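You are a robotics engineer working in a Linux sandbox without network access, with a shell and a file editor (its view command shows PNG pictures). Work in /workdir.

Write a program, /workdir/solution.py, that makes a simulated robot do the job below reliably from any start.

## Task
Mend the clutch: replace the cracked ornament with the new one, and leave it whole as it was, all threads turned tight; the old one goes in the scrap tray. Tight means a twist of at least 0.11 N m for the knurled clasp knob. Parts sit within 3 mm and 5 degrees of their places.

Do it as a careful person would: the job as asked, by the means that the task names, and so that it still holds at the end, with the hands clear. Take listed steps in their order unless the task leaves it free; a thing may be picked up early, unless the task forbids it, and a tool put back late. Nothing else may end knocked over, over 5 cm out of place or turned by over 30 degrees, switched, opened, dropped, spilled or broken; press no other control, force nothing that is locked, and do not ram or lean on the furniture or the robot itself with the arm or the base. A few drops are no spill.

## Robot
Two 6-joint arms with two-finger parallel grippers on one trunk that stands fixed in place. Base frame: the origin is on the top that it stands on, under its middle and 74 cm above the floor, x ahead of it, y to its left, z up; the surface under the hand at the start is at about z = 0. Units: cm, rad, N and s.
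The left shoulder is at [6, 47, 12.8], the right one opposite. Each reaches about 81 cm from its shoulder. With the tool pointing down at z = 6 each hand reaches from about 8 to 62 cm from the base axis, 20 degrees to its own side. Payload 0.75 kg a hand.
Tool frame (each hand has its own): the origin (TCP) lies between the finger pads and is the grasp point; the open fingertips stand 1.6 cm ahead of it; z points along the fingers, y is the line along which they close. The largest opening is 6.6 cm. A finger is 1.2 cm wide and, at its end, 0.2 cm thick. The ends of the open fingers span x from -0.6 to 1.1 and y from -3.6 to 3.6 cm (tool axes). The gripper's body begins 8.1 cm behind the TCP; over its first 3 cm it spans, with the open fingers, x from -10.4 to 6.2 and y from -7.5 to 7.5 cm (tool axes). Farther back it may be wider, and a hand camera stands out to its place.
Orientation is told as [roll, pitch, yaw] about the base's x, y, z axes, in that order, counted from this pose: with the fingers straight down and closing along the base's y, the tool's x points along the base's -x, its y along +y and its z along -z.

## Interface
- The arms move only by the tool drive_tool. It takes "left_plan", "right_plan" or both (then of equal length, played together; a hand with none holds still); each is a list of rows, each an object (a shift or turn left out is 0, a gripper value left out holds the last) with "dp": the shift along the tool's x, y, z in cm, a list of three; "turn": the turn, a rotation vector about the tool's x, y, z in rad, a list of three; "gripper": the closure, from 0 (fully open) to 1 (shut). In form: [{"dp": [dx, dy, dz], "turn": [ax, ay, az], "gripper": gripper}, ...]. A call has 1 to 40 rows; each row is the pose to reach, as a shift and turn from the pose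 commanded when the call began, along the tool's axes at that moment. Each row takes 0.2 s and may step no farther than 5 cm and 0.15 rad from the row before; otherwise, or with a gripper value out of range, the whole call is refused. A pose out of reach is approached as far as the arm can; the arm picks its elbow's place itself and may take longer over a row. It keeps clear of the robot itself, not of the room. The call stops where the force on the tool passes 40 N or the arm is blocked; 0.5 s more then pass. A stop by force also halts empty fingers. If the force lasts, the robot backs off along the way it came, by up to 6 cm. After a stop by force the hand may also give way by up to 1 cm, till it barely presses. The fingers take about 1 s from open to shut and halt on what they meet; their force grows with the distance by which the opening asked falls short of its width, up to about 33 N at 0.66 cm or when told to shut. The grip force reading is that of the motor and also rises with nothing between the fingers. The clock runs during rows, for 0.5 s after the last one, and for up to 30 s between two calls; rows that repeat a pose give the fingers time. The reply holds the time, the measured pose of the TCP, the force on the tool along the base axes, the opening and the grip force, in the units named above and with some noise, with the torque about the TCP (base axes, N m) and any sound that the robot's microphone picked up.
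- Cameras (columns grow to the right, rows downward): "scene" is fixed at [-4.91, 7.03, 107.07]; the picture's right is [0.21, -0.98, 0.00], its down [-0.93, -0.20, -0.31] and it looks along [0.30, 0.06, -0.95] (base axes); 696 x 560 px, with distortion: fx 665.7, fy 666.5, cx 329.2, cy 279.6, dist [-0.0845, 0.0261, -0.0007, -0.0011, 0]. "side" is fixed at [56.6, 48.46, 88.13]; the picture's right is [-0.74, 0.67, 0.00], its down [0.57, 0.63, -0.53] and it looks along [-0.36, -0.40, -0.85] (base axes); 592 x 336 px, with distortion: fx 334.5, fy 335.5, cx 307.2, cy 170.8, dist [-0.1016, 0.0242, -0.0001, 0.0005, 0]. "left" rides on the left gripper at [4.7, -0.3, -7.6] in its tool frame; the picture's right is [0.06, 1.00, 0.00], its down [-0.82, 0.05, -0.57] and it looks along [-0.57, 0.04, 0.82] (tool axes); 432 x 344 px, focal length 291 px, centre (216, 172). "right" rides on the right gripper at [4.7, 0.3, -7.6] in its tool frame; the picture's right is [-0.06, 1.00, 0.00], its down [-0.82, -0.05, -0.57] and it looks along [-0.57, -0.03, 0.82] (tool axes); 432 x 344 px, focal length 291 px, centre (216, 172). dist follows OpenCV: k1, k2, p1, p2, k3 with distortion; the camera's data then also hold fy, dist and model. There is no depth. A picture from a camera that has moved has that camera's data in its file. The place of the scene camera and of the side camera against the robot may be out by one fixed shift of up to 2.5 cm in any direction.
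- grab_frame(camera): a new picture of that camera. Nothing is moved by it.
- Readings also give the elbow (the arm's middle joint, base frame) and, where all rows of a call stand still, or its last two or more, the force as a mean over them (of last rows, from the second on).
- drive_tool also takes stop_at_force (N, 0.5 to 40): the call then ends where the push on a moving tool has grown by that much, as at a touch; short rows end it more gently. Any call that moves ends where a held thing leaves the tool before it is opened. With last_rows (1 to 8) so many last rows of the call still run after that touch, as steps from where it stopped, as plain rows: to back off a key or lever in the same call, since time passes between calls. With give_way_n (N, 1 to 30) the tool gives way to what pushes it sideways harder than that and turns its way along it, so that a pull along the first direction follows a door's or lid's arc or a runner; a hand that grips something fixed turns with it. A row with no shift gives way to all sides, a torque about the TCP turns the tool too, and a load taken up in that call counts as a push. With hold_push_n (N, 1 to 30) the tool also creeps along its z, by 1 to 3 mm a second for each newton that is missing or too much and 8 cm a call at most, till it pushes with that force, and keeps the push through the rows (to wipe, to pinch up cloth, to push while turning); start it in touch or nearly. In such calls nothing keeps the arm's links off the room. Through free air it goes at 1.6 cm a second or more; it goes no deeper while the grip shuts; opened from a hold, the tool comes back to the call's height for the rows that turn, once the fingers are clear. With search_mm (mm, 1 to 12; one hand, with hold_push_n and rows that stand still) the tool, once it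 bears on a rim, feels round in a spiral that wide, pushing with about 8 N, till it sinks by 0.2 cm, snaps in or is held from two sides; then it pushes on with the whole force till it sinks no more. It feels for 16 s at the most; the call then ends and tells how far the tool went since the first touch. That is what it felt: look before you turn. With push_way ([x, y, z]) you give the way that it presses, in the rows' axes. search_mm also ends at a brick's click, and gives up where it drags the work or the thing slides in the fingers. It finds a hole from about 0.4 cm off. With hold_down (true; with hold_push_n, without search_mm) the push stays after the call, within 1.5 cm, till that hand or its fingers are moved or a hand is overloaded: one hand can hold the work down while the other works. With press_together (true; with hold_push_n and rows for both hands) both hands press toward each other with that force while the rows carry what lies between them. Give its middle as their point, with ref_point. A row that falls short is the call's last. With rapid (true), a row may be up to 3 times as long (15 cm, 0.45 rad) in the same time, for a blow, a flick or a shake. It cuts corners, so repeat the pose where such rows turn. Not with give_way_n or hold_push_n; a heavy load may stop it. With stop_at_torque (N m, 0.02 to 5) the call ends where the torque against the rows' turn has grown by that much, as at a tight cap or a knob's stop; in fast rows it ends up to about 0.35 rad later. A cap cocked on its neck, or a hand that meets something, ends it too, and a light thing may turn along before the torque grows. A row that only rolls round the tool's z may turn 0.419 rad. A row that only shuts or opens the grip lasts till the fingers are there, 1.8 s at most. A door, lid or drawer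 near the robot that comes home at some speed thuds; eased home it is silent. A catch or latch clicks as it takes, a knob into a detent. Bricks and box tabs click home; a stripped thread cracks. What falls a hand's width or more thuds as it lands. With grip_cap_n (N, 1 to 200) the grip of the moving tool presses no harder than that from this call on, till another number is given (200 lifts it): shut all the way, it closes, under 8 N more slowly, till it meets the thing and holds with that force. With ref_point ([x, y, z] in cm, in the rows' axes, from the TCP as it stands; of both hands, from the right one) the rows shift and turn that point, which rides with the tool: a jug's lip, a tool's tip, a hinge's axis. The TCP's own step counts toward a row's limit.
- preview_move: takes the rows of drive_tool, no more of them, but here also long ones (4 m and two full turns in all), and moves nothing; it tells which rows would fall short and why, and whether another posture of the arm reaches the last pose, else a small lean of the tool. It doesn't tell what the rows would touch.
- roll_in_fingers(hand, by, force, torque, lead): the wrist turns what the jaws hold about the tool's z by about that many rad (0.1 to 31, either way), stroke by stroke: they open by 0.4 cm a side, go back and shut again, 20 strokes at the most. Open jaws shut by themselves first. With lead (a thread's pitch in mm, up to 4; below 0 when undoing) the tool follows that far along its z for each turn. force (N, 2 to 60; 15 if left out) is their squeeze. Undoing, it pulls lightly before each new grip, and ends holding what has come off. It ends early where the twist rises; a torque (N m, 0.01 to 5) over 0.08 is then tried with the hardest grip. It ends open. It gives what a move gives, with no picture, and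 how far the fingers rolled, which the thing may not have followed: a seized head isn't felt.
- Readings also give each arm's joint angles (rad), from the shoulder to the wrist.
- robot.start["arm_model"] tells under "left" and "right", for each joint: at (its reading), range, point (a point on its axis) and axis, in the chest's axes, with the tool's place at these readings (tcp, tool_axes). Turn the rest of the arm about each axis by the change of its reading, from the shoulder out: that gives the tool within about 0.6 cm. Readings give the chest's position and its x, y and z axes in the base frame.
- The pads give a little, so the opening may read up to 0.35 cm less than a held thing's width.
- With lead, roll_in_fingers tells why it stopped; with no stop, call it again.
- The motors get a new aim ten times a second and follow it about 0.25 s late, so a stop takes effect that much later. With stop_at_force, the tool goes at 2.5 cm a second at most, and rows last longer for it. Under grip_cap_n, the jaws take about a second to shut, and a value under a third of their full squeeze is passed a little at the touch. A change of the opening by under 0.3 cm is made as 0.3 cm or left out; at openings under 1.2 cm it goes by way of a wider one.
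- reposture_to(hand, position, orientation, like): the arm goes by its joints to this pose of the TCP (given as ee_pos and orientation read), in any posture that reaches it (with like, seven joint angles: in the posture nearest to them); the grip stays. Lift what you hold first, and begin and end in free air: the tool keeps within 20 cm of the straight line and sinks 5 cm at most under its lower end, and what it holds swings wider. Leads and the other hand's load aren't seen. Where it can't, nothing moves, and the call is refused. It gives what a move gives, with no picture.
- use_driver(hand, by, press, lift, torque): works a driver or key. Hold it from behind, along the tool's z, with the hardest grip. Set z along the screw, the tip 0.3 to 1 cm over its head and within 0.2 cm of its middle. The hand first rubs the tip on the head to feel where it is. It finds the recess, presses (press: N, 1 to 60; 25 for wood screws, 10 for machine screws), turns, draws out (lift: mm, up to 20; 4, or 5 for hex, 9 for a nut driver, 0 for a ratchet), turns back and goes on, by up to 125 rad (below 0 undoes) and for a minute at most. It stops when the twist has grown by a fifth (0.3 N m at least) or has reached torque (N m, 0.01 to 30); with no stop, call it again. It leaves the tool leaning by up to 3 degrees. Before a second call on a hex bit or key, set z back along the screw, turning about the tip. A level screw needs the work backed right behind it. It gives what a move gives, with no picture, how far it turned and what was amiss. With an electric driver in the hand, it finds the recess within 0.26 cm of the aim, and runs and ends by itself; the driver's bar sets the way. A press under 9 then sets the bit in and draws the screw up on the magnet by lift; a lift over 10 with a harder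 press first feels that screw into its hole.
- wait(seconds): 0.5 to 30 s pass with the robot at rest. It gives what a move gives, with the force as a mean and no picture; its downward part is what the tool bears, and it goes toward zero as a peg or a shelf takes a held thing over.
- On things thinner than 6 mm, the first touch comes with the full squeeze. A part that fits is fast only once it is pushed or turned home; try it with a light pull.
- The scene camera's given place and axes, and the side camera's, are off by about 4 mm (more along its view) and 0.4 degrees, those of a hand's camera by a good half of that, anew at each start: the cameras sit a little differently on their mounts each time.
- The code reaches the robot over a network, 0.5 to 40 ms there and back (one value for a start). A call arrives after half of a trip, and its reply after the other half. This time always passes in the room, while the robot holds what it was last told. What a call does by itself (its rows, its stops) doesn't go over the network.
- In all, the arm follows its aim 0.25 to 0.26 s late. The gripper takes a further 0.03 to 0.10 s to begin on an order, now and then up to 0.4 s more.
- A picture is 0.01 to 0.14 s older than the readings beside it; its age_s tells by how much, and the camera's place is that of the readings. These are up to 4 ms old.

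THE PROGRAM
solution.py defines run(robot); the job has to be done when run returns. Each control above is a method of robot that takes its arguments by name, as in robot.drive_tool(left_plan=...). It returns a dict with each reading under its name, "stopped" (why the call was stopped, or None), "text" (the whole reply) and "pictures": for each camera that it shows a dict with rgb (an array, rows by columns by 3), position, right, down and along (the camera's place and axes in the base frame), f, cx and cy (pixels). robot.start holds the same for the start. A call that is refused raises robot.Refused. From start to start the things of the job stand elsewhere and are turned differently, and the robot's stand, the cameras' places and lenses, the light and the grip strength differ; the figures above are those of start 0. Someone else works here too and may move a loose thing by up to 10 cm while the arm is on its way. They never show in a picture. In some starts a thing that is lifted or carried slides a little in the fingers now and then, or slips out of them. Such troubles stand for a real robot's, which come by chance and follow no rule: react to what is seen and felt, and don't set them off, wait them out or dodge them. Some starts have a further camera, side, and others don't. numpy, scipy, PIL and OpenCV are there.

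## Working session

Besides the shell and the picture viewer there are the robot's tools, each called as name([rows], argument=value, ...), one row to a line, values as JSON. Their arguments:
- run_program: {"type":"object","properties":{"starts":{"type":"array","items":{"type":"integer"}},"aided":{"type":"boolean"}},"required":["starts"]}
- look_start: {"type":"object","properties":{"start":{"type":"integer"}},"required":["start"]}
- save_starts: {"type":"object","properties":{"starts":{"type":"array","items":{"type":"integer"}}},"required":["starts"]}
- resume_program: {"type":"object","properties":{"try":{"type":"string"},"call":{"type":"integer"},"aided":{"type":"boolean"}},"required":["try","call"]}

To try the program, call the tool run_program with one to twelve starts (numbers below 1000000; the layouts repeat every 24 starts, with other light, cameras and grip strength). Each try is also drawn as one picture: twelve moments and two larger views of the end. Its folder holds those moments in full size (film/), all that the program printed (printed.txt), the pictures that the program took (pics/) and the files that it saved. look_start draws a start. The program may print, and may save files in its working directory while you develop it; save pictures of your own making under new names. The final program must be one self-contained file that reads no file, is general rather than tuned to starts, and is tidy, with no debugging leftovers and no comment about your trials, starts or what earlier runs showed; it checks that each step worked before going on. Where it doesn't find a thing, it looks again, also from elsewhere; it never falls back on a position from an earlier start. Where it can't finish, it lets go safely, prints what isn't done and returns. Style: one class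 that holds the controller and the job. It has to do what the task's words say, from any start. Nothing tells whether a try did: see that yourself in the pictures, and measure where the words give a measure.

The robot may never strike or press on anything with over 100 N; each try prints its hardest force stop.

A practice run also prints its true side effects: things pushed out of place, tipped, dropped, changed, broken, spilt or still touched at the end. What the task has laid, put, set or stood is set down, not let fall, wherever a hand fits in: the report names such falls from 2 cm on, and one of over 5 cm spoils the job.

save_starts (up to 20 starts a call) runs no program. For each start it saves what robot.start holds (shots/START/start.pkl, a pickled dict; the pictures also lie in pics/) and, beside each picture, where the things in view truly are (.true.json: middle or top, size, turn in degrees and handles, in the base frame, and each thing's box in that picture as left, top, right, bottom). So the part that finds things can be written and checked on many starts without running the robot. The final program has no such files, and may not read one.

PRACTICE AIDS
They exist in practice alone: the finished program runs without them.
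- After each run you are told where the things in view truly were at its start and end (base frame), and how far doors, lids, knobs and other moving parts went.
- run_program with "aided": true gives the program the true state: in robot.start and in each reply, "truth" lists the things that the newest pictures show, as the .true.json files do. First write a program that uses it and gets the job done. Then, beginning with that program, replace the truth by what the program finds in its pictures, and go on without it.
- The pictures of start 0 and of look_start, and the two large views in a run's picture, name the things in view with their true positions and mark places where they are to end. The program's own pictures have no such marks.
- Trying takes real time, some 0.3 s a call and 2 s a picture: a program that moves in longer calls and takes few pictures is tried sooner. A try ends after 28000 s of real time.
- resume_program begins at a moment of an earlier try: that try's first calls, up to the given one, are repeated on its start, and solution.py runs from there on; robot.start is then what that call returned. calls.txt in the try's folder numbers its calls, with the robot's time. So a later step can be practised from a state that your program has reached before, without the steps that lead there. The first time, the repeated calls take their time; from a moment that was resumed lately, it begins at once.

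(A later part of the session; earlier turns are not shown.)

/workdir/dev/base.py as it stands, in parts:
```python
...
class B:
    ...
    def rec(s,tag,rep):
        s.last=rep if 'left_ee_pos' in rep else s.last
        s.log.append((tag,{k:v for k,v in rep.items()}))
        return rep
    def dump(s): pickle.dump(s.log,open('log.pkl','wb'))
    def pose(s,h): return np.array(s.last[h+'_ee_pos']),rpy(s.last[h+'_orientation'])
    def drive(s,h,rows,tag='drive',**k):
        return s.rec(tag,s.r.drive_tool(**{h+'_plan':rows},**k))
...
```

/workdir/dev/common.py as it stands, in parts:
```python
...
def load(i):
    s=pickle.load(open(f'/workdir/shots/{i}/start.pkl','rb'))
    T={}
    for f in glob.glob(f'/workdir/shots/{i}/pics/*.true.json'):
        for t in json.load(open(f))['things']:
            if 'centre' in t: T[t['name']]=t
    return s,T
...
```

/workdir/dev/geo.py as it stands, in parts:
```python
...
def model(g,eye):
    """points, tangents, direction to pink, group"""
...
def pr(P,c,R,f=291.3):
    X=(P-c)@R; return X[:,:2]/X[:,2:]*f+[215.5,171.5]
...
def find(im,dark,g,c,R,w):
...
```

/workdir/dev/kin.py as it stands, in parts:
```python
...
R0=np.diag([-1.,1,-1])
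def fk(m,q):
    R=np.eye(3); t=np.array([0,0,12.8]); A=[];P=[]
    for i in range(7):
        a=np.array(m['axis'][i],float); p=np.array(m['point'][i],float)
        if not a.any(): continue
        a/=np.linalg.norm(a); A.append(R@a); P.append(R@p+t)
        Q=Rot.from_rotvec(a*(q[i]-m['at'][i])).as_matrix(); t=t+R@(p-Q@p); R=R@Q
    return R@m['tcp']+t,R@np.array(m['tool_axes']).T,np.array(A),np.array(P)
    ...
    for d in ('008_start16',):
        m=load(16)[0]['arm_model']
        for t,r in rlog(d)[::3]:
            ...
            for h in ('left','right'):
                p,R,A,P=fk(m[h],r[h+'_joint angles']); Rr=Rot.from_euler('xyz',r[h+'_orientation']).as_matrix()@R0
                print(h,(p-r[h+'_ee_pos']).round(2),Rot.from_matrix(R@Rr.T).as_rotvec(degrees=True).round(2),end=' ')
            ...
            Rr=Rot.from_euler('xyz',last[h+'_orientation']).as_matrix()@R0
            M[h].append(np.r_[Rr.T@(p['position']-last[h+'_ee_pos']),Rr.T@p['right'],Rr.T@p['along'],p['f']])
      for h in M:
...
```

```bash
cd /workdir/dev; cat > ba3.py <<'E'
from geo import *
from kin import fk,R0
import sys
V=pickle.load(open('V.pkl','rb'))
g={'a': 8.45, 'b': 2.364, 'zt': 11.477, 'r': 0.653, 'px': 2.452, 'py': 1.312, 'pz': 12.1, 'w': 0.367, 'wz': 0.034, 's1': -1.0, 's2': -0.45, 's3': 1.289, 's4': 1.867, 'z1': 10.152, 'z2': 8.846, 'z3': 5.1}
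keys='a b zt r px py w wz s1 s3 s4 z1 z2 z3'.split()
MP={'left':np.array([4.68,-.3,-7.64]),'right':np.array([4.68,.3,-7.6])}
def MR(h):
    s=1 if h=='left' else -1; r=np.array([.0595*s,.9982,0]); a=np.array([-.5743,.0342*s,.818]); a/=np.linalg.norm(a); r-=a*(a@r); r/=np.linalg.norm(r); return np.c_[r,np.cross(a,r),a]
grp=sorted({(v['run'],v['cam']) for v in V})
for v in V:
    h=v['cam']; m=load(int(v['run'][9:]))[0]['arm_model'][h]; v['J']=fk(m,v['read'][h+'_joint angles']); v['gi']=grp.index((v['run'],h))
    p=v['p']; Rc=np.c_[p['right'],p['down'],p['along']]; v['Rt']=Rot.from_matrix(Rc@MR(h).T).as_matrix(); v['pt']=p['position']-v['Rt']@MP[h]
NP=6+6+3+3
def cam(v,th,e):
    p,R,A,P=v['J']; h=v['cam']; pt,Rt=v['pt'],v['Rt']
    tau=np.array([0,np.cross(P[4]-P[1],[0,0,-1])@A[1]/50,np.cross(P[4]-P[2],[0,0,-1])@A[2]/30,0,np.cross(p-P[4],[0,0,-1])@A[4]/20,0])
    dq=th[:6]+tau*np.array([0,th[15],th[16],0,th[17],0])
    for i in range(5,-1,-1):
        Q=Rot.from_rotvec(A[i]*dq[i]).as_matrix(); pt=Q@(pt-P[i])+P[i]; Rt=Q@Rt
    pt=pt+e[:3]; Rt=Rot.from_rotvec(e[3:]).as_matrix()@Rt
    c=pt+Rt@(MP[h]+th[6:9]); Rc=Rt@Rot.from_rotvec(th[9:12]).as_matrix()@MR(h)
    C=Rot.from_euler('z',np.radians(v['T']['yaw'])).as_matrix()
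    return C.T@(c-np.r_[v['T']['centre'][:2],0]-th[12:15]),C.T@Rc
sig=np.r_[[.04]*6,[.25]*3,[.005]*3,[.5]*3,[.02]*3]; se=np.r_[[.03]*3,[.002]*3]
TH=np.zeros((len(grp),NP)); Ee=np.zeros((len(V),6))
for it,w in enumerate((0,0,0,3,3,2,2,2,2,2)):
    n=len(keys)+TH.size+Ee.size; H=np.zeros((n,n)); b=np.zeros(n); rr=[]; gg=[]
    for i,v in enumerate(V):
        th=TH[v['gi']]; e=Ee[i]
        c,R=(v['c'],v['R']) if w==0 else cam(v,th,e)
        q,nn,ok,gr=find(v['im'],v['dark'],g,c,R,w or 2); P0=model(g,c)[0][ok]
        def f(P,th,e): return ((pr(P,*cam(v,th,e))-q[ok])*nn[ok]).sum(1)
        r=f(P0,th,e); W=(1/np.sqrt(1+(r/.5)**2) if it>1 else np.ones(len(r)))/.6; rr.append(r); gg.append(gr[ok])
        J=[(f(model({**g,k:g[k]+1e-7},c)[0][ok],th,e)-r)/1e-7*(it>1) for k in keys]+[(f(P0,th+np.eye(NP)[k]*1e-6,e)-r)/1e-6 for k in range(NP)]+[(f(P0,th,e+np.eye(6)[k]*1e-6)-r)/1e-6 for k in range(6)]
        J=np.stack(J,1)*W[:,None]; ix=np.r_[np.arange(len(keys)),len(keys)+v['gi']*NP+np.arange(NP),len(keys)+TH.size+i*6+np.arange(6)]
        H[np.ix_(ix,ix)]+=J.T@J; b[ix]+=J.T@(r*W)
    pw=np.r_[np.ones(len(keys))*10,np.tile(1/sig**2,len(grp)),np.tile(1/se**2,len(V))]; x=np.r_[np.zeros(len(keys)),TH.ravel(),Ee.ravel()]
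    d=-np.linalg.solve(H+np.diag(pw),b+pw*x)
    for k,xx in zip(keys,d): g[k]+=xx
    TH+=d[len(keys):len(keys)+TH.size].reshape(TH.shape); Ee+=d[len(keys)+TH.size:].reshape(Ee.shape)
    r=np.concatenate(rr); gg=np.concatenate(gg)
    print(it,len(r),np.median(abs(r)).round(3),{k:round(float(x),3) for k,x in g.items()})
print({int(k):(int((gg==k).sum()),round(float(np.median(r[gg==k])),2),round(float(np.median(abs(r[gg==k]))),2)) for k in np.unique(gg)})
np.set_printoptions(precision=2,suppress=True,linewidth=200)
for k,t in zip(grp,TH): print(k,'dq',np.degrees(t[:6]),'mount',t[6:9],np.degrees(t[9:12]),'off',t[12:15],'flex',np.degrees(t[15:]))
print('e rms',Ee[:,:3].std(0)*10,np.degrees(Ee[:,3:].std(0)))
for i,v in enumerate(V):
    v['c'],v['R']=cam(v,TH[v['gi']],Ee[i])
    if i<32: print(np.round(v['read'][v['cam']+'_joint angles'],2),Ee[i,:3]*10,np.degrees(Ee[i,3:]))
pickle.dump((V,g),open('V2.pkl','wb'))
E
time python3 ba3.py
```

```text
0 13812 7.092 {'a': 8.45, 'b': 2.364, 'zt': 11.477, 'r': 0.653, 'px': 2.452, 'py': 1.312, 'pz': 12.1, 'w': 0.367, 'wz': 0.034, 's1': -1.0, 's2': -0.45, 's3': 1.289, 's4': 1.867, 'z1': 10.152, 'z2': 8.846, 'z3': 5.1}
1 13812 0.414 {'a': 8.45, 'b': 2.364, 'zt': 11.477, 'r': 0.653, 'px': 2.452, 'py': 1.312, 'pz': 12.1, 'w': 0.367, 'wz': 0.034, 's1': -1.0, 's2': -0.45, 's3': 1.289, 's4': 1.867, 'z1': 10.152, 'z2': 8.846, 'z3': 5.1}
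2 13812 0.15 {'a': 8.403, 'b': 2.356, 'zt': 11.541, 'r': 0.698, 'px': 2.443, 'py': 1.316, 'pz': 12.1, 'w': 0.35, 'wz': 0.037, 's1': -1.006, 's2': -0.45, 's3': 1.268, 's4': 1.842, 'z1': 10.223, 'z2': 8.937, 'z3': 5.258}
3 13872 0.137 {'a': 8.411, 'b': 2.36, 'zt': 11.566, 'r': 0.718, 'px': 2.447, 'py': 1.321, 'pz': 12.1, 'w': 0.348, 'wz': 0.031, 's1': -1.011, 's2': -0.45, 's3': 1.264, 's4': 1.838, 'z1': 10.246, 'z2': 8.963, 'z3': 5.293}
4 13887 0.131 {'a': 8.416, 'b': 2.362, 'zt': 11.577, 'r': 0.727, 'px': 2.45, 'py': 1.323, 'pz': 12.1, 'w': 0.347, 'wz': 0.03, 's1': -1.012, 's2': -0.45, 's3': 1.262, 's4': 1.838, 'z1': 10.257, 'z2': 8.975, 'z3': 5.306}
5 13864 0.13 {'a': 8.419, 'b': 2.363, 'zt': 11.58, 'r': 0.732, 'px': 2.45, 'py': 1.324, 'pz': 12.1, 'w': 0.346, 'wz': 0.029, 's1': -1.013, 's2': -0.45, 's3': 1.262, 's4': 1.837, 'z1': 10.26, 'z2': 8.978, 'z3': 5.31}
6 13848 0.129 {'a': 8.422, 'b': 2.364, 'zt': 11.581, 'r': 0.734, 'px': 2.451, 'py': 1.325, 'pz': 12.1, 'w': 0.346, 'wz': 0.029, 's1': -1.014, 's2': -0.45, 's3': 1.261, 's4': 1.837, 'z1': 10.262, 'z2': 8.979, 'z3': 5.31}
7 13841 0.128 {'a': 8.424, 'b': 2.365, 'zt': 11.581, 'r': 0.736, 'px': 2.451, 'py': 1.326, 'pz': 12.1, 'w': 0.346, 'wz': 0.029, 's1': -1.014, 's2': -0.45, 's3': 1.261, 's4': 1.837, 'z1': 10.262, 'z2': 8.979, 'z3': 5.31}
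8 13828 0.128 {'a': 8.425, 'b': 2.365, 'zt': 11.58, 'r': 0.737, 'px': 2.451, 'py': 1.326, 'pz': 12.1, 'w': 0.345, 'wz': 0.029, 's1': -1.015, 's2': -0.45, 's3': 1.261, 's4': 1.837, 'z1': 10.261, 'z2': 8.978, 'z3': 5.308}
9 13811 0.128 {'a': 8.426, 'b': 2.365, 'zt': 11.58, 'r': 0.738, 'px': 2.452, 'py': 1.326, 'pz': 12.1, 'w': 0.345, 'wz': 0.028, 's1': -1.015, 's2': -0.45, 's3': 1.261, 's4': 1.837, 'z1': 10.261, 'z2': 8.978, 'z3': 5.308}
{1: (1767, -0.01, 0.07), 3: (1771, 0.01, 0.11), 4: (1615, 0.04, 0.29), 5: (1791, 0.01, 0.08), 6: (95, -0.45, 0.57), 7: (482, 0.12, 0.34), 8: (554, -0.03, 0.17), 9: (256, 0.05, 0.17), 10: (272, -0.03, 0.11), 11: (1603, 0.0, 0.16), 12: (811, 0.0, 0.3), 21: (1168, 0.0, 0.07), 22: (940, -0.02, 0.09), 23: (309, -0.04, 0.13), 30: (377, -0.06, 0.22)}
('008_start0', 'left') dq [-0.93 -0.52 -0.09  2.8   1.8  -4.62] mount [-0.17  0.03 -0.02] [ 0.27 -0.17  0.07] off [-0.72 -0.29  0.29] flex [0.34 0.09 0.25]
('008_start10', 'left') dq [-0.35 -0.24  0.06  1.97 -2.19  1.08] mount [ 0.09 -0.05 -0.13] [ 0.02  0.15 -0.02] off [ 0.47 -0.35  0.12] flex [ 0.09 -0.07  0.38]
('008_start16', 'left') dq [ 1.25  4.76  1.77 -2.65  3.43  0.3 ] mount [ 0.29  0.24 -0.35] [-0.3  -0.32 -0.06] off [-0.9  -0.84 -0.47] flex [-1.99 -4.69  1.94]
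('008_start16', 'right') dq [ 1.28  0.61 -0.05 -3.31  0.53 -3.42] mount [-0.31  0.02  0.01] [ 0.09 -0.02 -0.06] off [-0.04 -0.05  0.42] flex [-0.01 -0.76  0.47]
('008_start21', 'left') dq [-0.61 -0.52 -0.25  2.22  1.66 -0.43] mount [ 0.31  0.06 -0.43] [-0.21 -0.08  0.  ] off [-0.56 -0.34  0.32] flex [0.21 0.01 0.25]
('008_start21', 'right') dq [ 0.03 -0.47  0.05  0.67  1.27 -0.9 ] mount [-0.04 -0.19  0.04] [ 0.12 -0.24  0.01] off [-0.53  0.26  0.28] flex [ 0.23 -0.33  0.43]
e rms [0.41 0.19 0.17] [0.04 0.09 0.05]
[ 1.51 -0.21  0.    1.74 -0.29  1.42  0.91] [-0.01  0.03  0.01] [ 0.01  0.01 -0.01]
[ 1.55  0.04  0.    1.45 -0.3   1.64  1.52] [-0.    0.03  0.18] [-0.04  0.02  0.07]
[ 1.63 -0.38  0.    2.1  -0.52  1.08  1.08] [0.02 0.07 0.  ] [ 0.06 -0.01 -0.06]
[ 1.23 -0.48  0.    2.25  0.01  0.78 -0.02] [ 0.03 -0.09 -0.  ] [-0.03 -0.05 -0.04]
[ 1.22 -0.26  0.    1.91  0.01  1.19 -0.02] [ 0.14  0.22 -0.09] [ 0.01 -0.02 -0.  ]
[ 1.23  0.13  0.    1.55 -0.    1.46 -0.  ] [-0.13 -0.08 -0.11] [-0.02  0.03 -0.04]
[1.23 0.13 0.   1.56 0.   1.45 0.62] [ 0.02 -0.43 -0.04] [-0.02 -0.02 -0.07]
[1.23 0.13 0.   1.57 0.   1.45 1.22] [ 0.05 -0.09 -0.09] [ 0.02 -0.01  0.03]
[1.23 0.12 0.   1.58 0.   1.45 1.64] [ 0.15  0.11 -0.07] [-0.01 -0.04  0.06]
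[ 1.23  0.12  0.    1.58  0.    1.44 -0.61] [0.05 0.02 0.06] [-0.01  0.05  0.02]
[ 1.23  0.12  0.    1.57  0.    1.44 -0.01] [ 0.01  0.09 -0.05] [-0.01  0.01 -0.05]
[1.23 0.12 0.   1.57 0.   1.45 1.23] [-0.07 -0.03 -0.04] [0.03 0.   0.01]
[1.3  0.1  0.   1.59 0.   1.46 1.3 ] [-0.07  0.03  0.03] [ 0. -0. -0.]
[ 1.36  0.06  0.    1.61 -0.    1.46  1.36] [-0.15  0.03 -0.01] [0.02 0.05 0.04]
[1.21 0.03 0.   1.66 0.   1.45 1.21] [-0.09 -0.1   0.15] [-0.03  0.02  0.03]
[1.25 0.19 0.   1.45 0.   1.5  1.25] [0.09 0.18 0.06] [ 0.01 -0.03  0.03]
[ 1.29  0.2   0.    1.25 -0.25  1.44  0.74] [ 0.04  0.16 -0.2 ] [ 0.12  0.02 -0.07]
[ 1.34  0.49  0.    0.78 -0.3   1.78  1.26] [ 0.95 -0.49  0.48] [-0.13 -0.37 -0.18]
[ 1.36  0.02  0.    1.71 -0.44  0.98  0.87] [-0.4  0.2 -0.7] [0.12 0.18 0.03]
[ 1.11 -0.04  0.    1.84 -0.    0.75 -0.01] [-0.02 -0.06  0.54] [-0.14 -0.13  0.11]
[ 1.11  0.17  0.    1.4   0.    1.26 -0.01] [-0.81  0.03 -0.15] [0.   0.19 0.02]
[1.11 0.69 0.   0.68 0.   1.78 0.  ] [ 0.31 -0.18  0.15] [-0.   -0.05 -0.03]
[1.11 0.68 0.   0.74 0.   1.75 0.55] [ 0.52 -0.34  0.21] [-0.01 -0.08 -0.07]
[1.11 0.64 0.   0.77 0.   1.73 1.11] [ 0.64 -0.4   0.18] [-0.03 -0.07 -0.01]
[1.11 0.64 0.   0.76 0.   1.73 1.48] [ 0.74 -0.18  0.07] [-0.04 -0.13 -0.02]
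[ 1.11  0.64  0.    0.74  0.    1.74 -0.55] [ 0.24 -0.06 -0.  ] [-0.04  0.05  0.02]
[ 1.11  0.65  0.    0.74 -0.    1.75 -0.01] [0.3  0.01 0.22] [-0.01 -0.05 -0.04]
[1.11 0.65 0.   0.75 0.   1.74 1.11] [ 0.58 -0.33  0.25] [-0.05 -0.11 -0.02]
[1.16 0.6  0.   0.84 0.   1.72 1.17] [ 0.45  0.3  -0.13] [ 0.07 -0.03  0.  ]
[ 1.21  0.54  0.    0.92 -0.    1.69  1.21] [ 0.26  0.38 -0.11] [0.07 0.   0.01]
[1.09 0.51 0.   0.97 0.   1.66 1.09] [-0.46  0.24 -0.03] [0.02 0.07 0.02]
[1.13 0.88 0.   0.26 0.   1.98 1.13] [-3.31  0.75 -0.77] [0.14 0.57 0.2 ]
real	0m17.029s
user	0m16.743s
sys	0m0.366s
```

```bash
cd /workdir; cat dev/base.py > solution.py; cat >> solution.py <<'E'
def run(robot):
    b=B(robot); h='left'
    cp,cR=b.pose(h); out=[]
    def to(p,R=R0,tag='',hold=0,step=3):
        nonlocal cp,cR
        d=cR.T@(np.array(p)-cp); w=Rot.from_matrix(cR.T@R).as_rotvec()
        n=int(max(1,np.ceil(np.linalg.norm(d)/step),np.ceil(np.linalg.norm(w)/0.13)))
        b.drive(h,[{'dp':(d*min(i,n)/n).tolist(),'turn':(w*min(i,n)/n).tolist()} for i in range(1,n+1+hold)])
        cp,cR=np.array(p,float),R; note(tag)
    def note(tag): out.append((tag,cp.copy(),cR.copy(),dict(b.last)))
    def wait(t): b.rec('wait',robot.wait(seconds=t)); note('wait%g'%t)
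    note('start')
    for c in (np.array([27,0,19.]),np.array([20,12,19.])):
        to(c+[0,6,0]); to(c,tag='arrive')
        for t in (0.5,1,2,4,8): wait(t)
        e=c-[6,47,19]; e/=np.linalg.norm(e); tn=np.array([-e[1],e[0],0])
        for nm,d in (('z',np.array([0,0,1.])),('rad',e),('tan',tn)):
            for s in list(np.arange(1,7))+list(np.arange(5,-7,-1))+list(np.arange(-5,1)):
                to(c+d*s*0.2,tag=nm)
        for k in range(3):
            to(c+[1,2,1] if k%2 else c-[1,2,1]); to(c,tag='arrive')
            d=cR.T@(np.array([0,0,1.])+0.2*e+0.6*tn); rows=[]
            for i,a in enumerate(np.linspace(1.0,0.1,10)): rows+=[{'dp':(d*a*(-1)**i).tolist()}]*(1+k%2)
            b.drive(h,rows+[{}]); note('dither')
            wait(1)
    pickle.dump(out,open('out.pkl','wb'))
E
```

```text
(no output)
```

run_program(starts=[0])

```text
start 0: the program ran to its end; ended at 185 s after 182 calls; force stops 0; side effects: none; picture: runs/009_start0/film.png
truly, at the start (base frame, cm): ornament middle [36.8, -8.2, 1.0], turned -28.0 degrees; knurled clasp knob middle [19.0, 10.0, 15.1], turned -90.0 degrees; cracked ornament middle [19.0, 10.0, 13.1], turned -90.0 degrees; scrap tray top [30.2, 29.9, 0.4], turned -72.0 degrees; scrap tray middle [30.2, 29.9, 1.3], turned -72.0 degrees; box clutch middle [19.0, 10.0, 8.0], turned -90.0 degrees; leaflet middle [61.6, 14.7, 13.3], turned -95.0 degrees; ribbon reel middle [65.8, 55.0, 1.3], turned -40.0 degrees
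truly, at the end (base frame, cm): ornament middle [36.8, -8.2, 1.0], turned -28.0 degrees; knurled clasp knob middle [19.0, 10.0, 15.1], turned -90.0 degrees; cracked ornament middle [19.0, 10.0, 13.1], turned -90.0 degrees; box clutch middle [19.0, 10.0, 8.0], turned -90.0 degrees; scrap tray middle [30.2, 29.9, 1.3], turned -72.0 degrees; leaflet middle [61.6, 14.7, 13.3], turned -95.0 degrees
```

```bash
cd /workdir/dev; cat > hy.py <<'E'
from kin import *
import sys
out=pickle.load(open(glob.glob('/workdir/runs/'+sys.argv[1]+'*/out.pkl')[0],'rb')); m=load(0)[0]['arm_model']['left']; h='left'
np.set_printoptions(precision=2,suppress=True,linewidth=200,sign=' ')
for tag,cp,cR,r in out:
    q=r[h+'_joint angles']; p,R,A,P=fk(m,q); J=np.r_[np.cross(A,p-P).T,A.T]
    Rr=Rot.from_euler('xyz',r[h+'_orientation']).as_matrix()@R0
    e=np.r_[cp-r[h+'_ee_pos'],Rot.from_matrix(cR@Rr.T).as_rotvec()]
    tau=J.T@np.r_[np.array(r[h+'_contact_force'])/100,r[h+'_moment']]
    print(f'{tag:8s}',e[:3],'dq mrad',np.round(np.linalg.solve(J,e)*1000).astype(int),'tau',tau, np.delete(np.round(np.array(q)*1000).astype(int),2))
E
python3 hy.py 009 | head -95
```

```text
start    [ 0.  0.  0.] dq mrad [ 0  0  0  0  0  0] tau [-0.12  0.1   0.23 -0.11  0.08 -0.03] [ 253 -195 1597    2 1756  253]
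         [-0.3  -0.25  0.26] dq mrad [ 5 -4 -2  7 -3  3] tau [ 0.17  0.81  2.44  0.09  1.51 -0.07] [1093  361 1210   -7 1580 1093]
arrive   [-0.2  -0.31  0.42] dq mrad [  2  -2 -11  11  -2   5] tau [-0.    1.18  2.7   0.03  2.13 -0.07] [1148  604  820  -10 1735 1145]
wait0.5  [-0.22 -0.26  0.39] dq mrad [ 2 -5 -5 11 -5  5] tau [-0.23  1.45  2.92 -0.02  2.14 -0.08] [1148  607  813  -10 1738 1145]
wait1    [-0.23 -0.23  0.39] dq mrad [ 2 -7 -2 11 -6  5] tau [ 0.17  1.12  2.61  0.12  2.05 -0.11] [1148  607  812  -10 1738 1145]
wait2    [-0.23 -0.21  0.39] dq mrad [ 1 -8  0 11 -7  5] tau [-0.51  0.71  2.05 -0.16  1.72 -0.1 ] [1148  607  810  -10 1738 1145]
wait4    [-0.23 -0.18  0.39] dq mrad [ 1 -9  2 12 -7  5] tau [-0.21  0.91  1.87 -0.03  1.41 -0.09] [1148  609  808  -10 1738 1145]
wait8    [-0.21 -0.14  0.38] dq mrad [  0 -10   5  12  -9   4] tau [ 0.32 -0.05  0.89  0.12  0.97 -0.06] [1150  611  806  -10 1738 1147]
z        [-0.24 -0.14  0.33] dq mrad [  1 -12   9  12 -12   3] tau [-0.41  1.25  2.41 -0.11  1.77 -0.02] [1150  613  794  -10 1749 1147]
z        [-0.23 -0.15  0.26] dq mrad [  1 -11  11  12 -14   3] tau [ 0.05  0.87  2.75  0.04  2.41 -0.08] [1150  614  780  -10 1761 1147]
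z        [-0.22 -0.17  0.36] dq mrad [ 1 -9  4 12 -9  3] tau [-0.09  1.33  2.99 -0.03  2.38 -0.08] [1150  614  777  -10 1765 1147]
z        [-0.21 -0.18  0.26] dq mrad [  1  -9   7  12 -12   3] tau [ 0.41  1.45  3.    0.17  2.34 -0.1 ] [1150  618  761  -10 1777 1147]
z        [-0.21 -0.16  0.36] dq mrad [ 0 -9  4 12 -9  3] tau [-0.32  1.35  3.03 -0.12  2.46 -0.07] [1150  620  754  -10 1782 1147]
z        [-0.21 -0.12  0.36] dq mrad [  0 -12   8  12 -11   3] tau [ 0.3   1.18  2.88  0.18  2.43 -0.09] [1150  625  738  -10 1792 1147]
z        [-0.26 -0.02  0.22] dq mrad [  0 -15  18  12 -14   3] tau [ 0.07 -1.11 -1.26  0.02 -0.65 -0.08] [1150  625  740  -10 1787 1147]
z        [-0.24  0.    0.53] dq mrad [  0 -17  12  12  -9   2] tau [ 0.24 -1.18 -1.81  0.09 -1.2  -0.07] [1150  625  757  -10 1773 1147]
z        [-0.26  0.04  0.35] dq mrad [  0 -20  23  11 -15   2] tau [ 0.38 -0.59 -0.86  0.15 -0.53 -0.05] [1150  625  757  -10 1772 1147]
z        [-0.32  0.07  0.3 ] dq mrad [  1 -23  31  11 -20   3] tau [-0.24 -0.71 -0.96 -0.1  -0.58 -0.08] [1150  625  763  -10 1765 1147]
z        [-0.32  0.08  0.52] dq mrad [  0 -24  24  12 -14   3] tau [-0.17 -0.91 -1.64 -0.08 -1.16 -0.1 ] [1150  625  777  -10 1752 1147]
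z        [-0.31  0.08  0.49] dq mrad [  0 -25  27  12 -18   2] tau [-0.24 -1.35 -1.99 -0.08 -1.26 -0.06] [1150  625  784  -10 1749 1147]
z        [-0.3   0.1   0.68] dq mrad [ -1 -28  27  13 -17   4] tau [-0.09 -1.1  -2.06 -0.05 -1.47 -0.07] [1150  625  796  -10 1738 1147]
z        [-0.31  0.1   0.76] dq mrad [  0 -30  27  12 -18   4] tau [-0.09 -0.78 -2.02 -0.06 -1.61 -0.09] [1150  625  806  -10 1731 1147]
z        [-0.31  0.11  0.83] dq mrad [  0 -30  24  12 -15   4] tau [ 0.22 -0.75 -2.13  0.11 -1.75 -0.04] [1150  625  815  -10 1723 1147]
z        [-0.31  0.11  0.99] dq mrad [  0 -31  21  13 -13   3] tau [ 0.29 -0.63 -2.18  0.09 -1.84 -0.07] [1150  625  827  -10 1712 1147]
z        [-0.31  0.09  0.98] dq mrad [  0 -33  25  12 -17   4] tau [-0.16 -1.06 -2.69 -0.05 -2.14 -0.07] [1150  625  834  -10 1707 1147]
z        [-0.32  0.13  0.86] dq mrad [  0 -33  29  13 -18   3] tau [-0.46 -0.6  -1.68 -0.13 -1.32 -0.04] [1150  625  838  -10 1703 1147]
z        [-0.32  0.13  1.09] dq mrad [  0 -32  19  13 -10   3] tau [-0.15 -0.7  -1.78 -0.1  -1.47 -0.06] [1150  625  838  -10 1702 1147]
z        [-0.26 -0.03  1.25] dq mrad [  0 -32  14  13 -14   4] tau [ 0.2   1.47  1.23  0.09  0.33 -0.08] [1150  625  838  -10 1712 1147]
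z        [-0.24 -0.06  1.32] dq mrad [  0 -30   7  13 -10   3] tau [ 0.11  1.36  1.36  0.08  0.58 -0.02] [1150  625  834  -10 1717 1147]
z        [-0.23 -0.06  1.28] dq mrad [  0 -27   4  13  -7   3] tau [ 0.27  1.53  1.42  0.12  0.52 -0.09] [1150  625  826  -10 1724 1147]
z        [-0.21 -0.07  0.96] dq mrad [  0 -24  10  12 -13   1] tau [-0.35  1.57  1.92 -0.1   1.03 -0.09] [1150  625  810  -10 1737 1147]
z        [-0.23 -0.03  0.97] dq mrad [  0 -25  10  12 -11   2] tau [ 0.26  1.34  2.01  0.13  1.27 -0.07] [1150  625  801  -10 1742 1147]
rad      [-0.19 -0.13  0.55] dq mrad [  0 -12   3  12  -8   2] tau [-0.4   1.34  2.72 -0.14  2.06 -0.05] [1150  623  787  -10 1747 1147]
rad      [-0.22 -0.11  0.38] dq mrad [  0 -12   7  12  -9   2] tau [-0.03  1.56  2.93  0.03  2.19 -0.06] [1150  635  763  -10 1758 1147]
rad      [-0.19 -0.13  0.43] dq mrad [ 0 -9  1 12 -6  2] tau [-0.19  1.36  2.9  -0.03  2.31 -0.12] [1150  646  745  -10 1766 1147]
rad      [-0.13 -0.22  0.35] dq mrad [ 0 -3 -6 12 -4  2] tau [-0.02  0.95  2.66  0.01  2.37 -0.06] [1150  654  728  -10 1775 1147]
rad      [-0.19 -0.08  0.4 ] dq mrad [  0 -13   9  12 -10   2] tau [-0.31  1.69  3.1  -0.12  2.46 -0.09] [1150  674  696  -12 1787 1147]
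rad      [-0.19 -0.11  0.43] dq mrad [  0 -11   5  12  -7   2] tau [-0.14  1.55  3.14 -0.04  2.66 -0.08] [1150  686  672  -12 1798 1147]
rad      [-0.27  0.06  0.72] dq mrad [ -1 -27  25  13 -17   2] tau [ 0.42 -1.11 -2.02  0.15 -1.6  -0.1 ] [1150  688  681  -12 1792 1147]
rad      [-0.31  0.19  1.23] dq mrad [ -1 -41  32  13 -18   2] tau [ 0.24 -0.72 -2.51  0.11 -2.41 -0.02] [1150  688  698  -12 1782 1147]
rad      [-0.33  0.21  1.41] dq mrad [  0 -45  32  12 -18   2] tau [-0.08 -1.26 -3.4  -0.05 -3.03 -0.05] [1150  679  719  -12 1775 1148]
rad      [-0.32  0.23  1.4 ] dq mrad [ -1 -45  33  12 -18   2] tau [-0.04 -0.96 -3.34 -0.06 -3.1  -0.07] [1152  668  737  -12 1768 1148]
rad      [-0.29  0.2   1.39] dq mrad [ -1 -42  26  12 -16   1] tau [-0.11 -0.65 -2.77 -0.03 -2.58 -0.03] [1152  651  768  -12 1752 1148]
rad      [-0.3   0.22  1.35] dq mrad [ -1 -43  30  12 -18   1] tau [ 0.14 -0.65 -3.18  0.06 -3.   -0.03] [1152  642  782  -12 1749 1148]
rad      [-0.3   0.21  1.33] dq mrad [ -1 -43  29  12 -18   1] tau [-0.33 -0.72 -2.91 -0.13 -2.61 -0.05] [1152  632  801  -12 1742 1148]
rad      [-0.3   0.23  1.27] dq mrad [ -1 -43  32  12 -20   1] tau [ 0.24 -0.84 -3.17  0.08 -2.76 -0.01] [1152  620  819  -12 1733 1148]
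rad      [-0.29  0.24  1.27] dq mrad [ -1 -43  32  12 -19   1] tau [ 0.14 -0.74 -3.1   0.05 -2.72 -0.  ] [1152  609  840  -12 1724 1148]
rad      [-0.32  0.24  1.32] dq mrad [ -1 -43  29  12 -17   1] tau [-0.2  -0.97 -3.11 -0.09 -2.58 -0.03] [1152  599  859  -12 1716 1148]
rad      [-0.29  0.22  1.28] dq mrad [ -1 -41  28  12 -17   0] tau [-0.28 -0.56 -3.02 -0.12 -2.7  -0.03] [1152  588  876  -12 1709 1148]
rad      [-0.31  0.25  1.33] dq mrad [ -1 -42  27  12 -16   2] tau [ 0.07 -0.08 -2.73  0.06 -2.63 -0.03] [1152  578  894  -12 1700 1148]
rad      [-0.2   0.03  1.25] dq mrad [ -1 -30  10  12 -10   0] tau [ 0.04  1.66  1.45  0.    0.43  0.01] [1152  578  892  -12 1705 1148]
rad      [-0.19 -0.04  0.75] dq mrad [ -1 -19   7  12  -9   1] tau [ 0.27  1.13  2.17  0.13  1.47 -0.04] [1152  578  874  -12 1710 1148]
rad      [-0.13 -0.11  0.35] dq mrad [-1 -9  4 12 -8  0] tau [-0.36  1.44  3.02 -0.11  2.21  0.  ] [1152  578  862  -12 1717 1148]
rad      [-0.17 -0.1   0.37] dq mrad [ -1 -10   5  12  -8   1] tau [ 0.    1.29  2.81  0.    2.1  -0.05] [1152  588  845  -12 1723 1148]
rad      [-0.17 -0.13  0.43] dq mrad [ 0 -9  0 12 -5  1] tau [ 0.26  1.47  3.08  0.07  2.3  -0.06] [1152  599  827  -12 1730 1148]
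rad      [-0.17 -0.16  0.4 ] dq mrad [ 0 -9  3 12 -9  1] tau [-0.31  1.3   2.93 -0.07  2.29 -0.02] [1152  611  806  -12 1740 1148]
tan      [ 0.01 -0.01  0.29] dq mrad [ -5 -12  11  12 -12  -3] tau [-0.04  1.18  2.93 -0.02  2.35  0.  ] [1152  613  801  -12 1744 1148]
tan      [ 0.2   0.07  0.29] dq mrad [ -8 -12  11  12 -12  -7] tau [-0.1   0.66  1.53 -0.01  1.23  0.07] [1152  613  801  -12 1744 1148]
tan      [ 0.2   0.05  0.32] dq mrad [ -8 -11   7  12 -10  -6] tau [ 0.04  1.57  2.91  0.07  2.1   0.07] [1147  613  801  -12 1744 1145]
tan      [ 0.16  0.04  0.34] dq mrad [ -8 -10   6  12  -9  -6] tau [-0.11 -0.49  0.06  0.02  0.41  0.11] [1143  613  801  -12 1744 1141]
tan      [ 0.17  0.06  0.33] dq mrad [ -8 -11   8  12 -10  -6] tau [ 0.19  0.85  1.76  0.09  1.3   0.08] [1140  613  801  -12 1744 1138]
tan      [ 0.18  0.05  0.3 ] dq mrad [ -8 -13  12  13 -14  -6] tau [ 0.11  0.46  1.25  0.11  1.07  0.07] [1136  613  799  -12 1744 1133]
tan      [-0.03 -0.    0.32] dq mrad [ -4 -13  11  12 -12  -2] tau [-0.02  1.03  2.79 -0.02  2.33  0.  ] [1134  614  798  -12 1744 1133]
tan      [-0.22 -0.07  0.32] dq mrad [  0 -14  13  12 -12   2] tau [-0.14  1.06  2.2  -0.09  1.7  -0.04] [1134  614  798  -12 1744 1133]
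tan      [-0.4  -0.15  0.33] dq mrad [  4 -14  14  12 -13   6] tau [ 0.12  0.24  1.02  0.07  0.98 -0.11] [1136  614  796  -12 1745 1133]
tan      [-0.4  -0.16  0.33] dq mrad [  4 -14  13  12 -12   4] tau [-0.17  0.63  1.44 -0.05  1.18 -0.07] [1140  614  796  -12 1745 1138]
tan      [-0.44 -0.16  0.34] dq mrad [  4 -14  13  12 -12   4] tau [-1.02  0.17  1.2  -0.34  1.21 -0.09] [1141  616  796  -12 1744 1141]
tan      [-0.41 -0.12  0.36] dq mrad [  4 -15  15  12 -13   4] tau [-0.18 -0.44 -0.22 -0.06  0.08 -0.05] [1147  616  796  -12 1744 1147]
tan      [-0.49 -0.13  0.35] dq mrad [  5 -17  17  12 -14   5] tau [-0.25 -0.06  0.54 -0.09  0.62 -0.06] [1148  616  796  -12 1744 1148]
tan      [-0.44 -0.11  0.37] dq mrad [  4 -16  16  12 -13   4] tau [ 0.33  0.47  1.53  0.17  1.3  -0.04] [1154  616  794  -12 1744 1154]
tan      [-0.5  -0.15  0.36] dq mrad [  6 -15  15  12 -13   6] tau [-0.94  0.69  1.66 -0.32  1.32 -0.05] [1157  616  794  -12 1745 1155]
tan      [-0.45 -0.13  0.36] dq mrad [  5 -16  15  12 -13   5] tau [-0.39 -0.69 -0.41 -0.15  0.02 -0.06] [1162  616  794  -12 1744 1161]
tan      [-0.51 -0.17  0.36] dq mrad [  6 -15  14  12 -13   6] tau [ 0.01 -0.03  0.83  0.    0.93 -0.07] [1164  618  794  -12 1744 1164]
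tan      [-0.52 -0.17  0.36] dq mrad [  6 -17  17  12 -16   6] tau [-0.02  1.05  2.08  0.01  1.55 -0.06] [1168  618  794  -12 1745 1168]
tan      [-0.29 -0.08  0.33] dq mrad [  1 -17  19  12 -17   1] tau [-0.55  1.22  2.74 -0.22  2.15 -0.04] [1169  618  792  -12 1747 1169]
tan      [-0.12  0.03  0.33] dq mrad [ -2 -17  19  11 -15  -2] tau [ 0.14 -0.47 -0.53  0.08 -0.23  0.06] [1169  618  792  -12 1745 1169]
tan      [ 0.05  0.13  0.34] dq mrad [ -7 -16  16  13 -12  -5] tau [ 0.67 -0.06  0.49  0.3   0.51  0.07] [1169  618  792  -12 1745 1168]
tan      [ 0.11  0.13  0.35] dq mrad [ -7 -16  17  11 -14  -5] tau [ 0.08  1.06  2.2   0.07  1.66  0.06] [1166  618  792  -12 1745 1162]
tan      [ 0.1   0.12  0.36] dq mrad [ -7 -16  16  11 -13  -5] tau [ 0.02  0.25  1.09 -0.01  1.02  0.04] [1161  618  792  -12 1745 1159]
tan      [ 0.21  0.17  0.36] dq mrad [ -9 -16  16  11 -14  -7] tau [ 0.22  0.71  1.93  0.13  1.65  0.11] [1161  618  792  -12 1745 1157]
         [-0.36 -0.21  0.38] dq mrad [  3 -12   9  12 -12   6] tau [ 0.02  1.77  3.2  -0.06  2.53 -0.11] [1180  689  700  -12 1768 1176]
arrive   [ 0.01  0.38  1.3 ] dq mrad [ -8 -42  29  12 -16  -9] tau [ 0.14 -0.54 -2.63  0.12 -2.49  0.11] [1157  642  780  -12 1749 1159]
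dither   [-0.15  0.16  1.11] dq mrad [ -3 -34  22  12 -15  -1] tau [-0.14  0.29 -0.2  -0.04 -0.43  0.01] [1154  632  792  -12 1744 1150]
wait1    [-0.15  0.16  1.09] dq mrad [ -3 -34  23  12 -16  -1] tau [ 0.47  0.8   0.03  0.18 -0.53  0.04] [1154  632  792  -12 1744 1150]
         [-0.16  0.3   1.3 ] dq mrad [ -4 -40  24  12 -14  -6] tau [-0.41 -0.85 -3.21 -0.09 -2.73  0.1 ] [1121  572  871  -12 1728 1122]
arrive   [-0.26 -0.14  0.45] dq mrad [  1 -12   5  13  -9   5] tau [ 0.34  1.55  3.17  0.06  2.39 -0.09] [1150  613  803  -12 1742 1145]
dither   [-0.16  0.09  0.54] dq mrad [ -3 -21  18  12 -13  -1] tau [ 0.23 -0.69 -1.    0.1  -0.65  0.02] [1154  621  792  -12 1744 1152]
wait1    [-0.16  0.09  0.55] dq mrad [ -3 -21  18  12 -12  -1] tau [-0.09 -0.42 -0.92 -0.   -0.72  0.01] [1154  621  794  -12 1744 1152]
         [-0.29 -0.2   0.39] dq mrad [  2 -11   6  12 -11   6] tau [ 0.41  1.58  3.06  0.1   2.49 -0.09] [1182  688  702  -12 1768 1176]
arrive   [-0.1   0.38  1.23] dq mrad [ -6 -45  38  12 -21  -7] tau [ 0.13 -0.71 -2.87  0.08 -2.65  0.08] [1157  644  777  -12 1751 1157]
dither   [-0.13  0.05  1.26] dq mrad [ -3 -33  14  12 -14  -1] tau [ 0.52  1.17  1.26  0.19  0.58 -0.03] [1154  632  799  -12 1744 1152]
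wait1    [-0.14  0.06  1.22] dq mrad [ -2 -32  14  12 -13  -1] tau [ 0.45  1.45  1.39  0.16  0.55 -0.03] [1154  632  798  -12 1744 1152]
         [ 0.02  0.29  0.37] dq mrad [-12 -20   9  13  -5 -14] tau [ 0.14  0.06 -1.82  0.11 -1.17  0.08] [1133  -94 1820  -12 1431 1134]
arrive   [-0.04 -0.34  0.43] dq mrad [ -2   1 -15  12   3  -4] tau [-0.41  0.23  1.98 -0.24  1.2  -0.07] [1192   65 1634  -12 1456 1194]
wait0.5  [-0.06 -0.25  0.45] dq mrad [ -2  -2 -12  12   3  -4] tau [-0.45  0.69  2.41 -0.25  1.2  -0.08] [1192   68 1630  -12 1456 1194]Traceback (most recent call last):
  File "/workdir/dev/hy.py", line 10, in <module>
    print(f'{tag:8s}',e[:3],'dq mrad',np.round(np.linalg.solve(J,e)*1000).astype(int),'tau',tau, np.delete(np.round(np.array(q)*1000).astype(int),2))
    ~~~~~^^^^^^^^^^^^^^^^^^^^^^^^^^^^^^^^^^^^^^^^^^^^^^^^^^^^^^^^^^^^^^^^^^^^^^^^^^^^^^^^^^^^^^^^^^^^^^^^^^^^^^^^^^^^^^^^^^^^^^^^^^^^^^^^^^^^^^^^^^^^
BrokenPipeError: [Errno 32] Broken pipe
```

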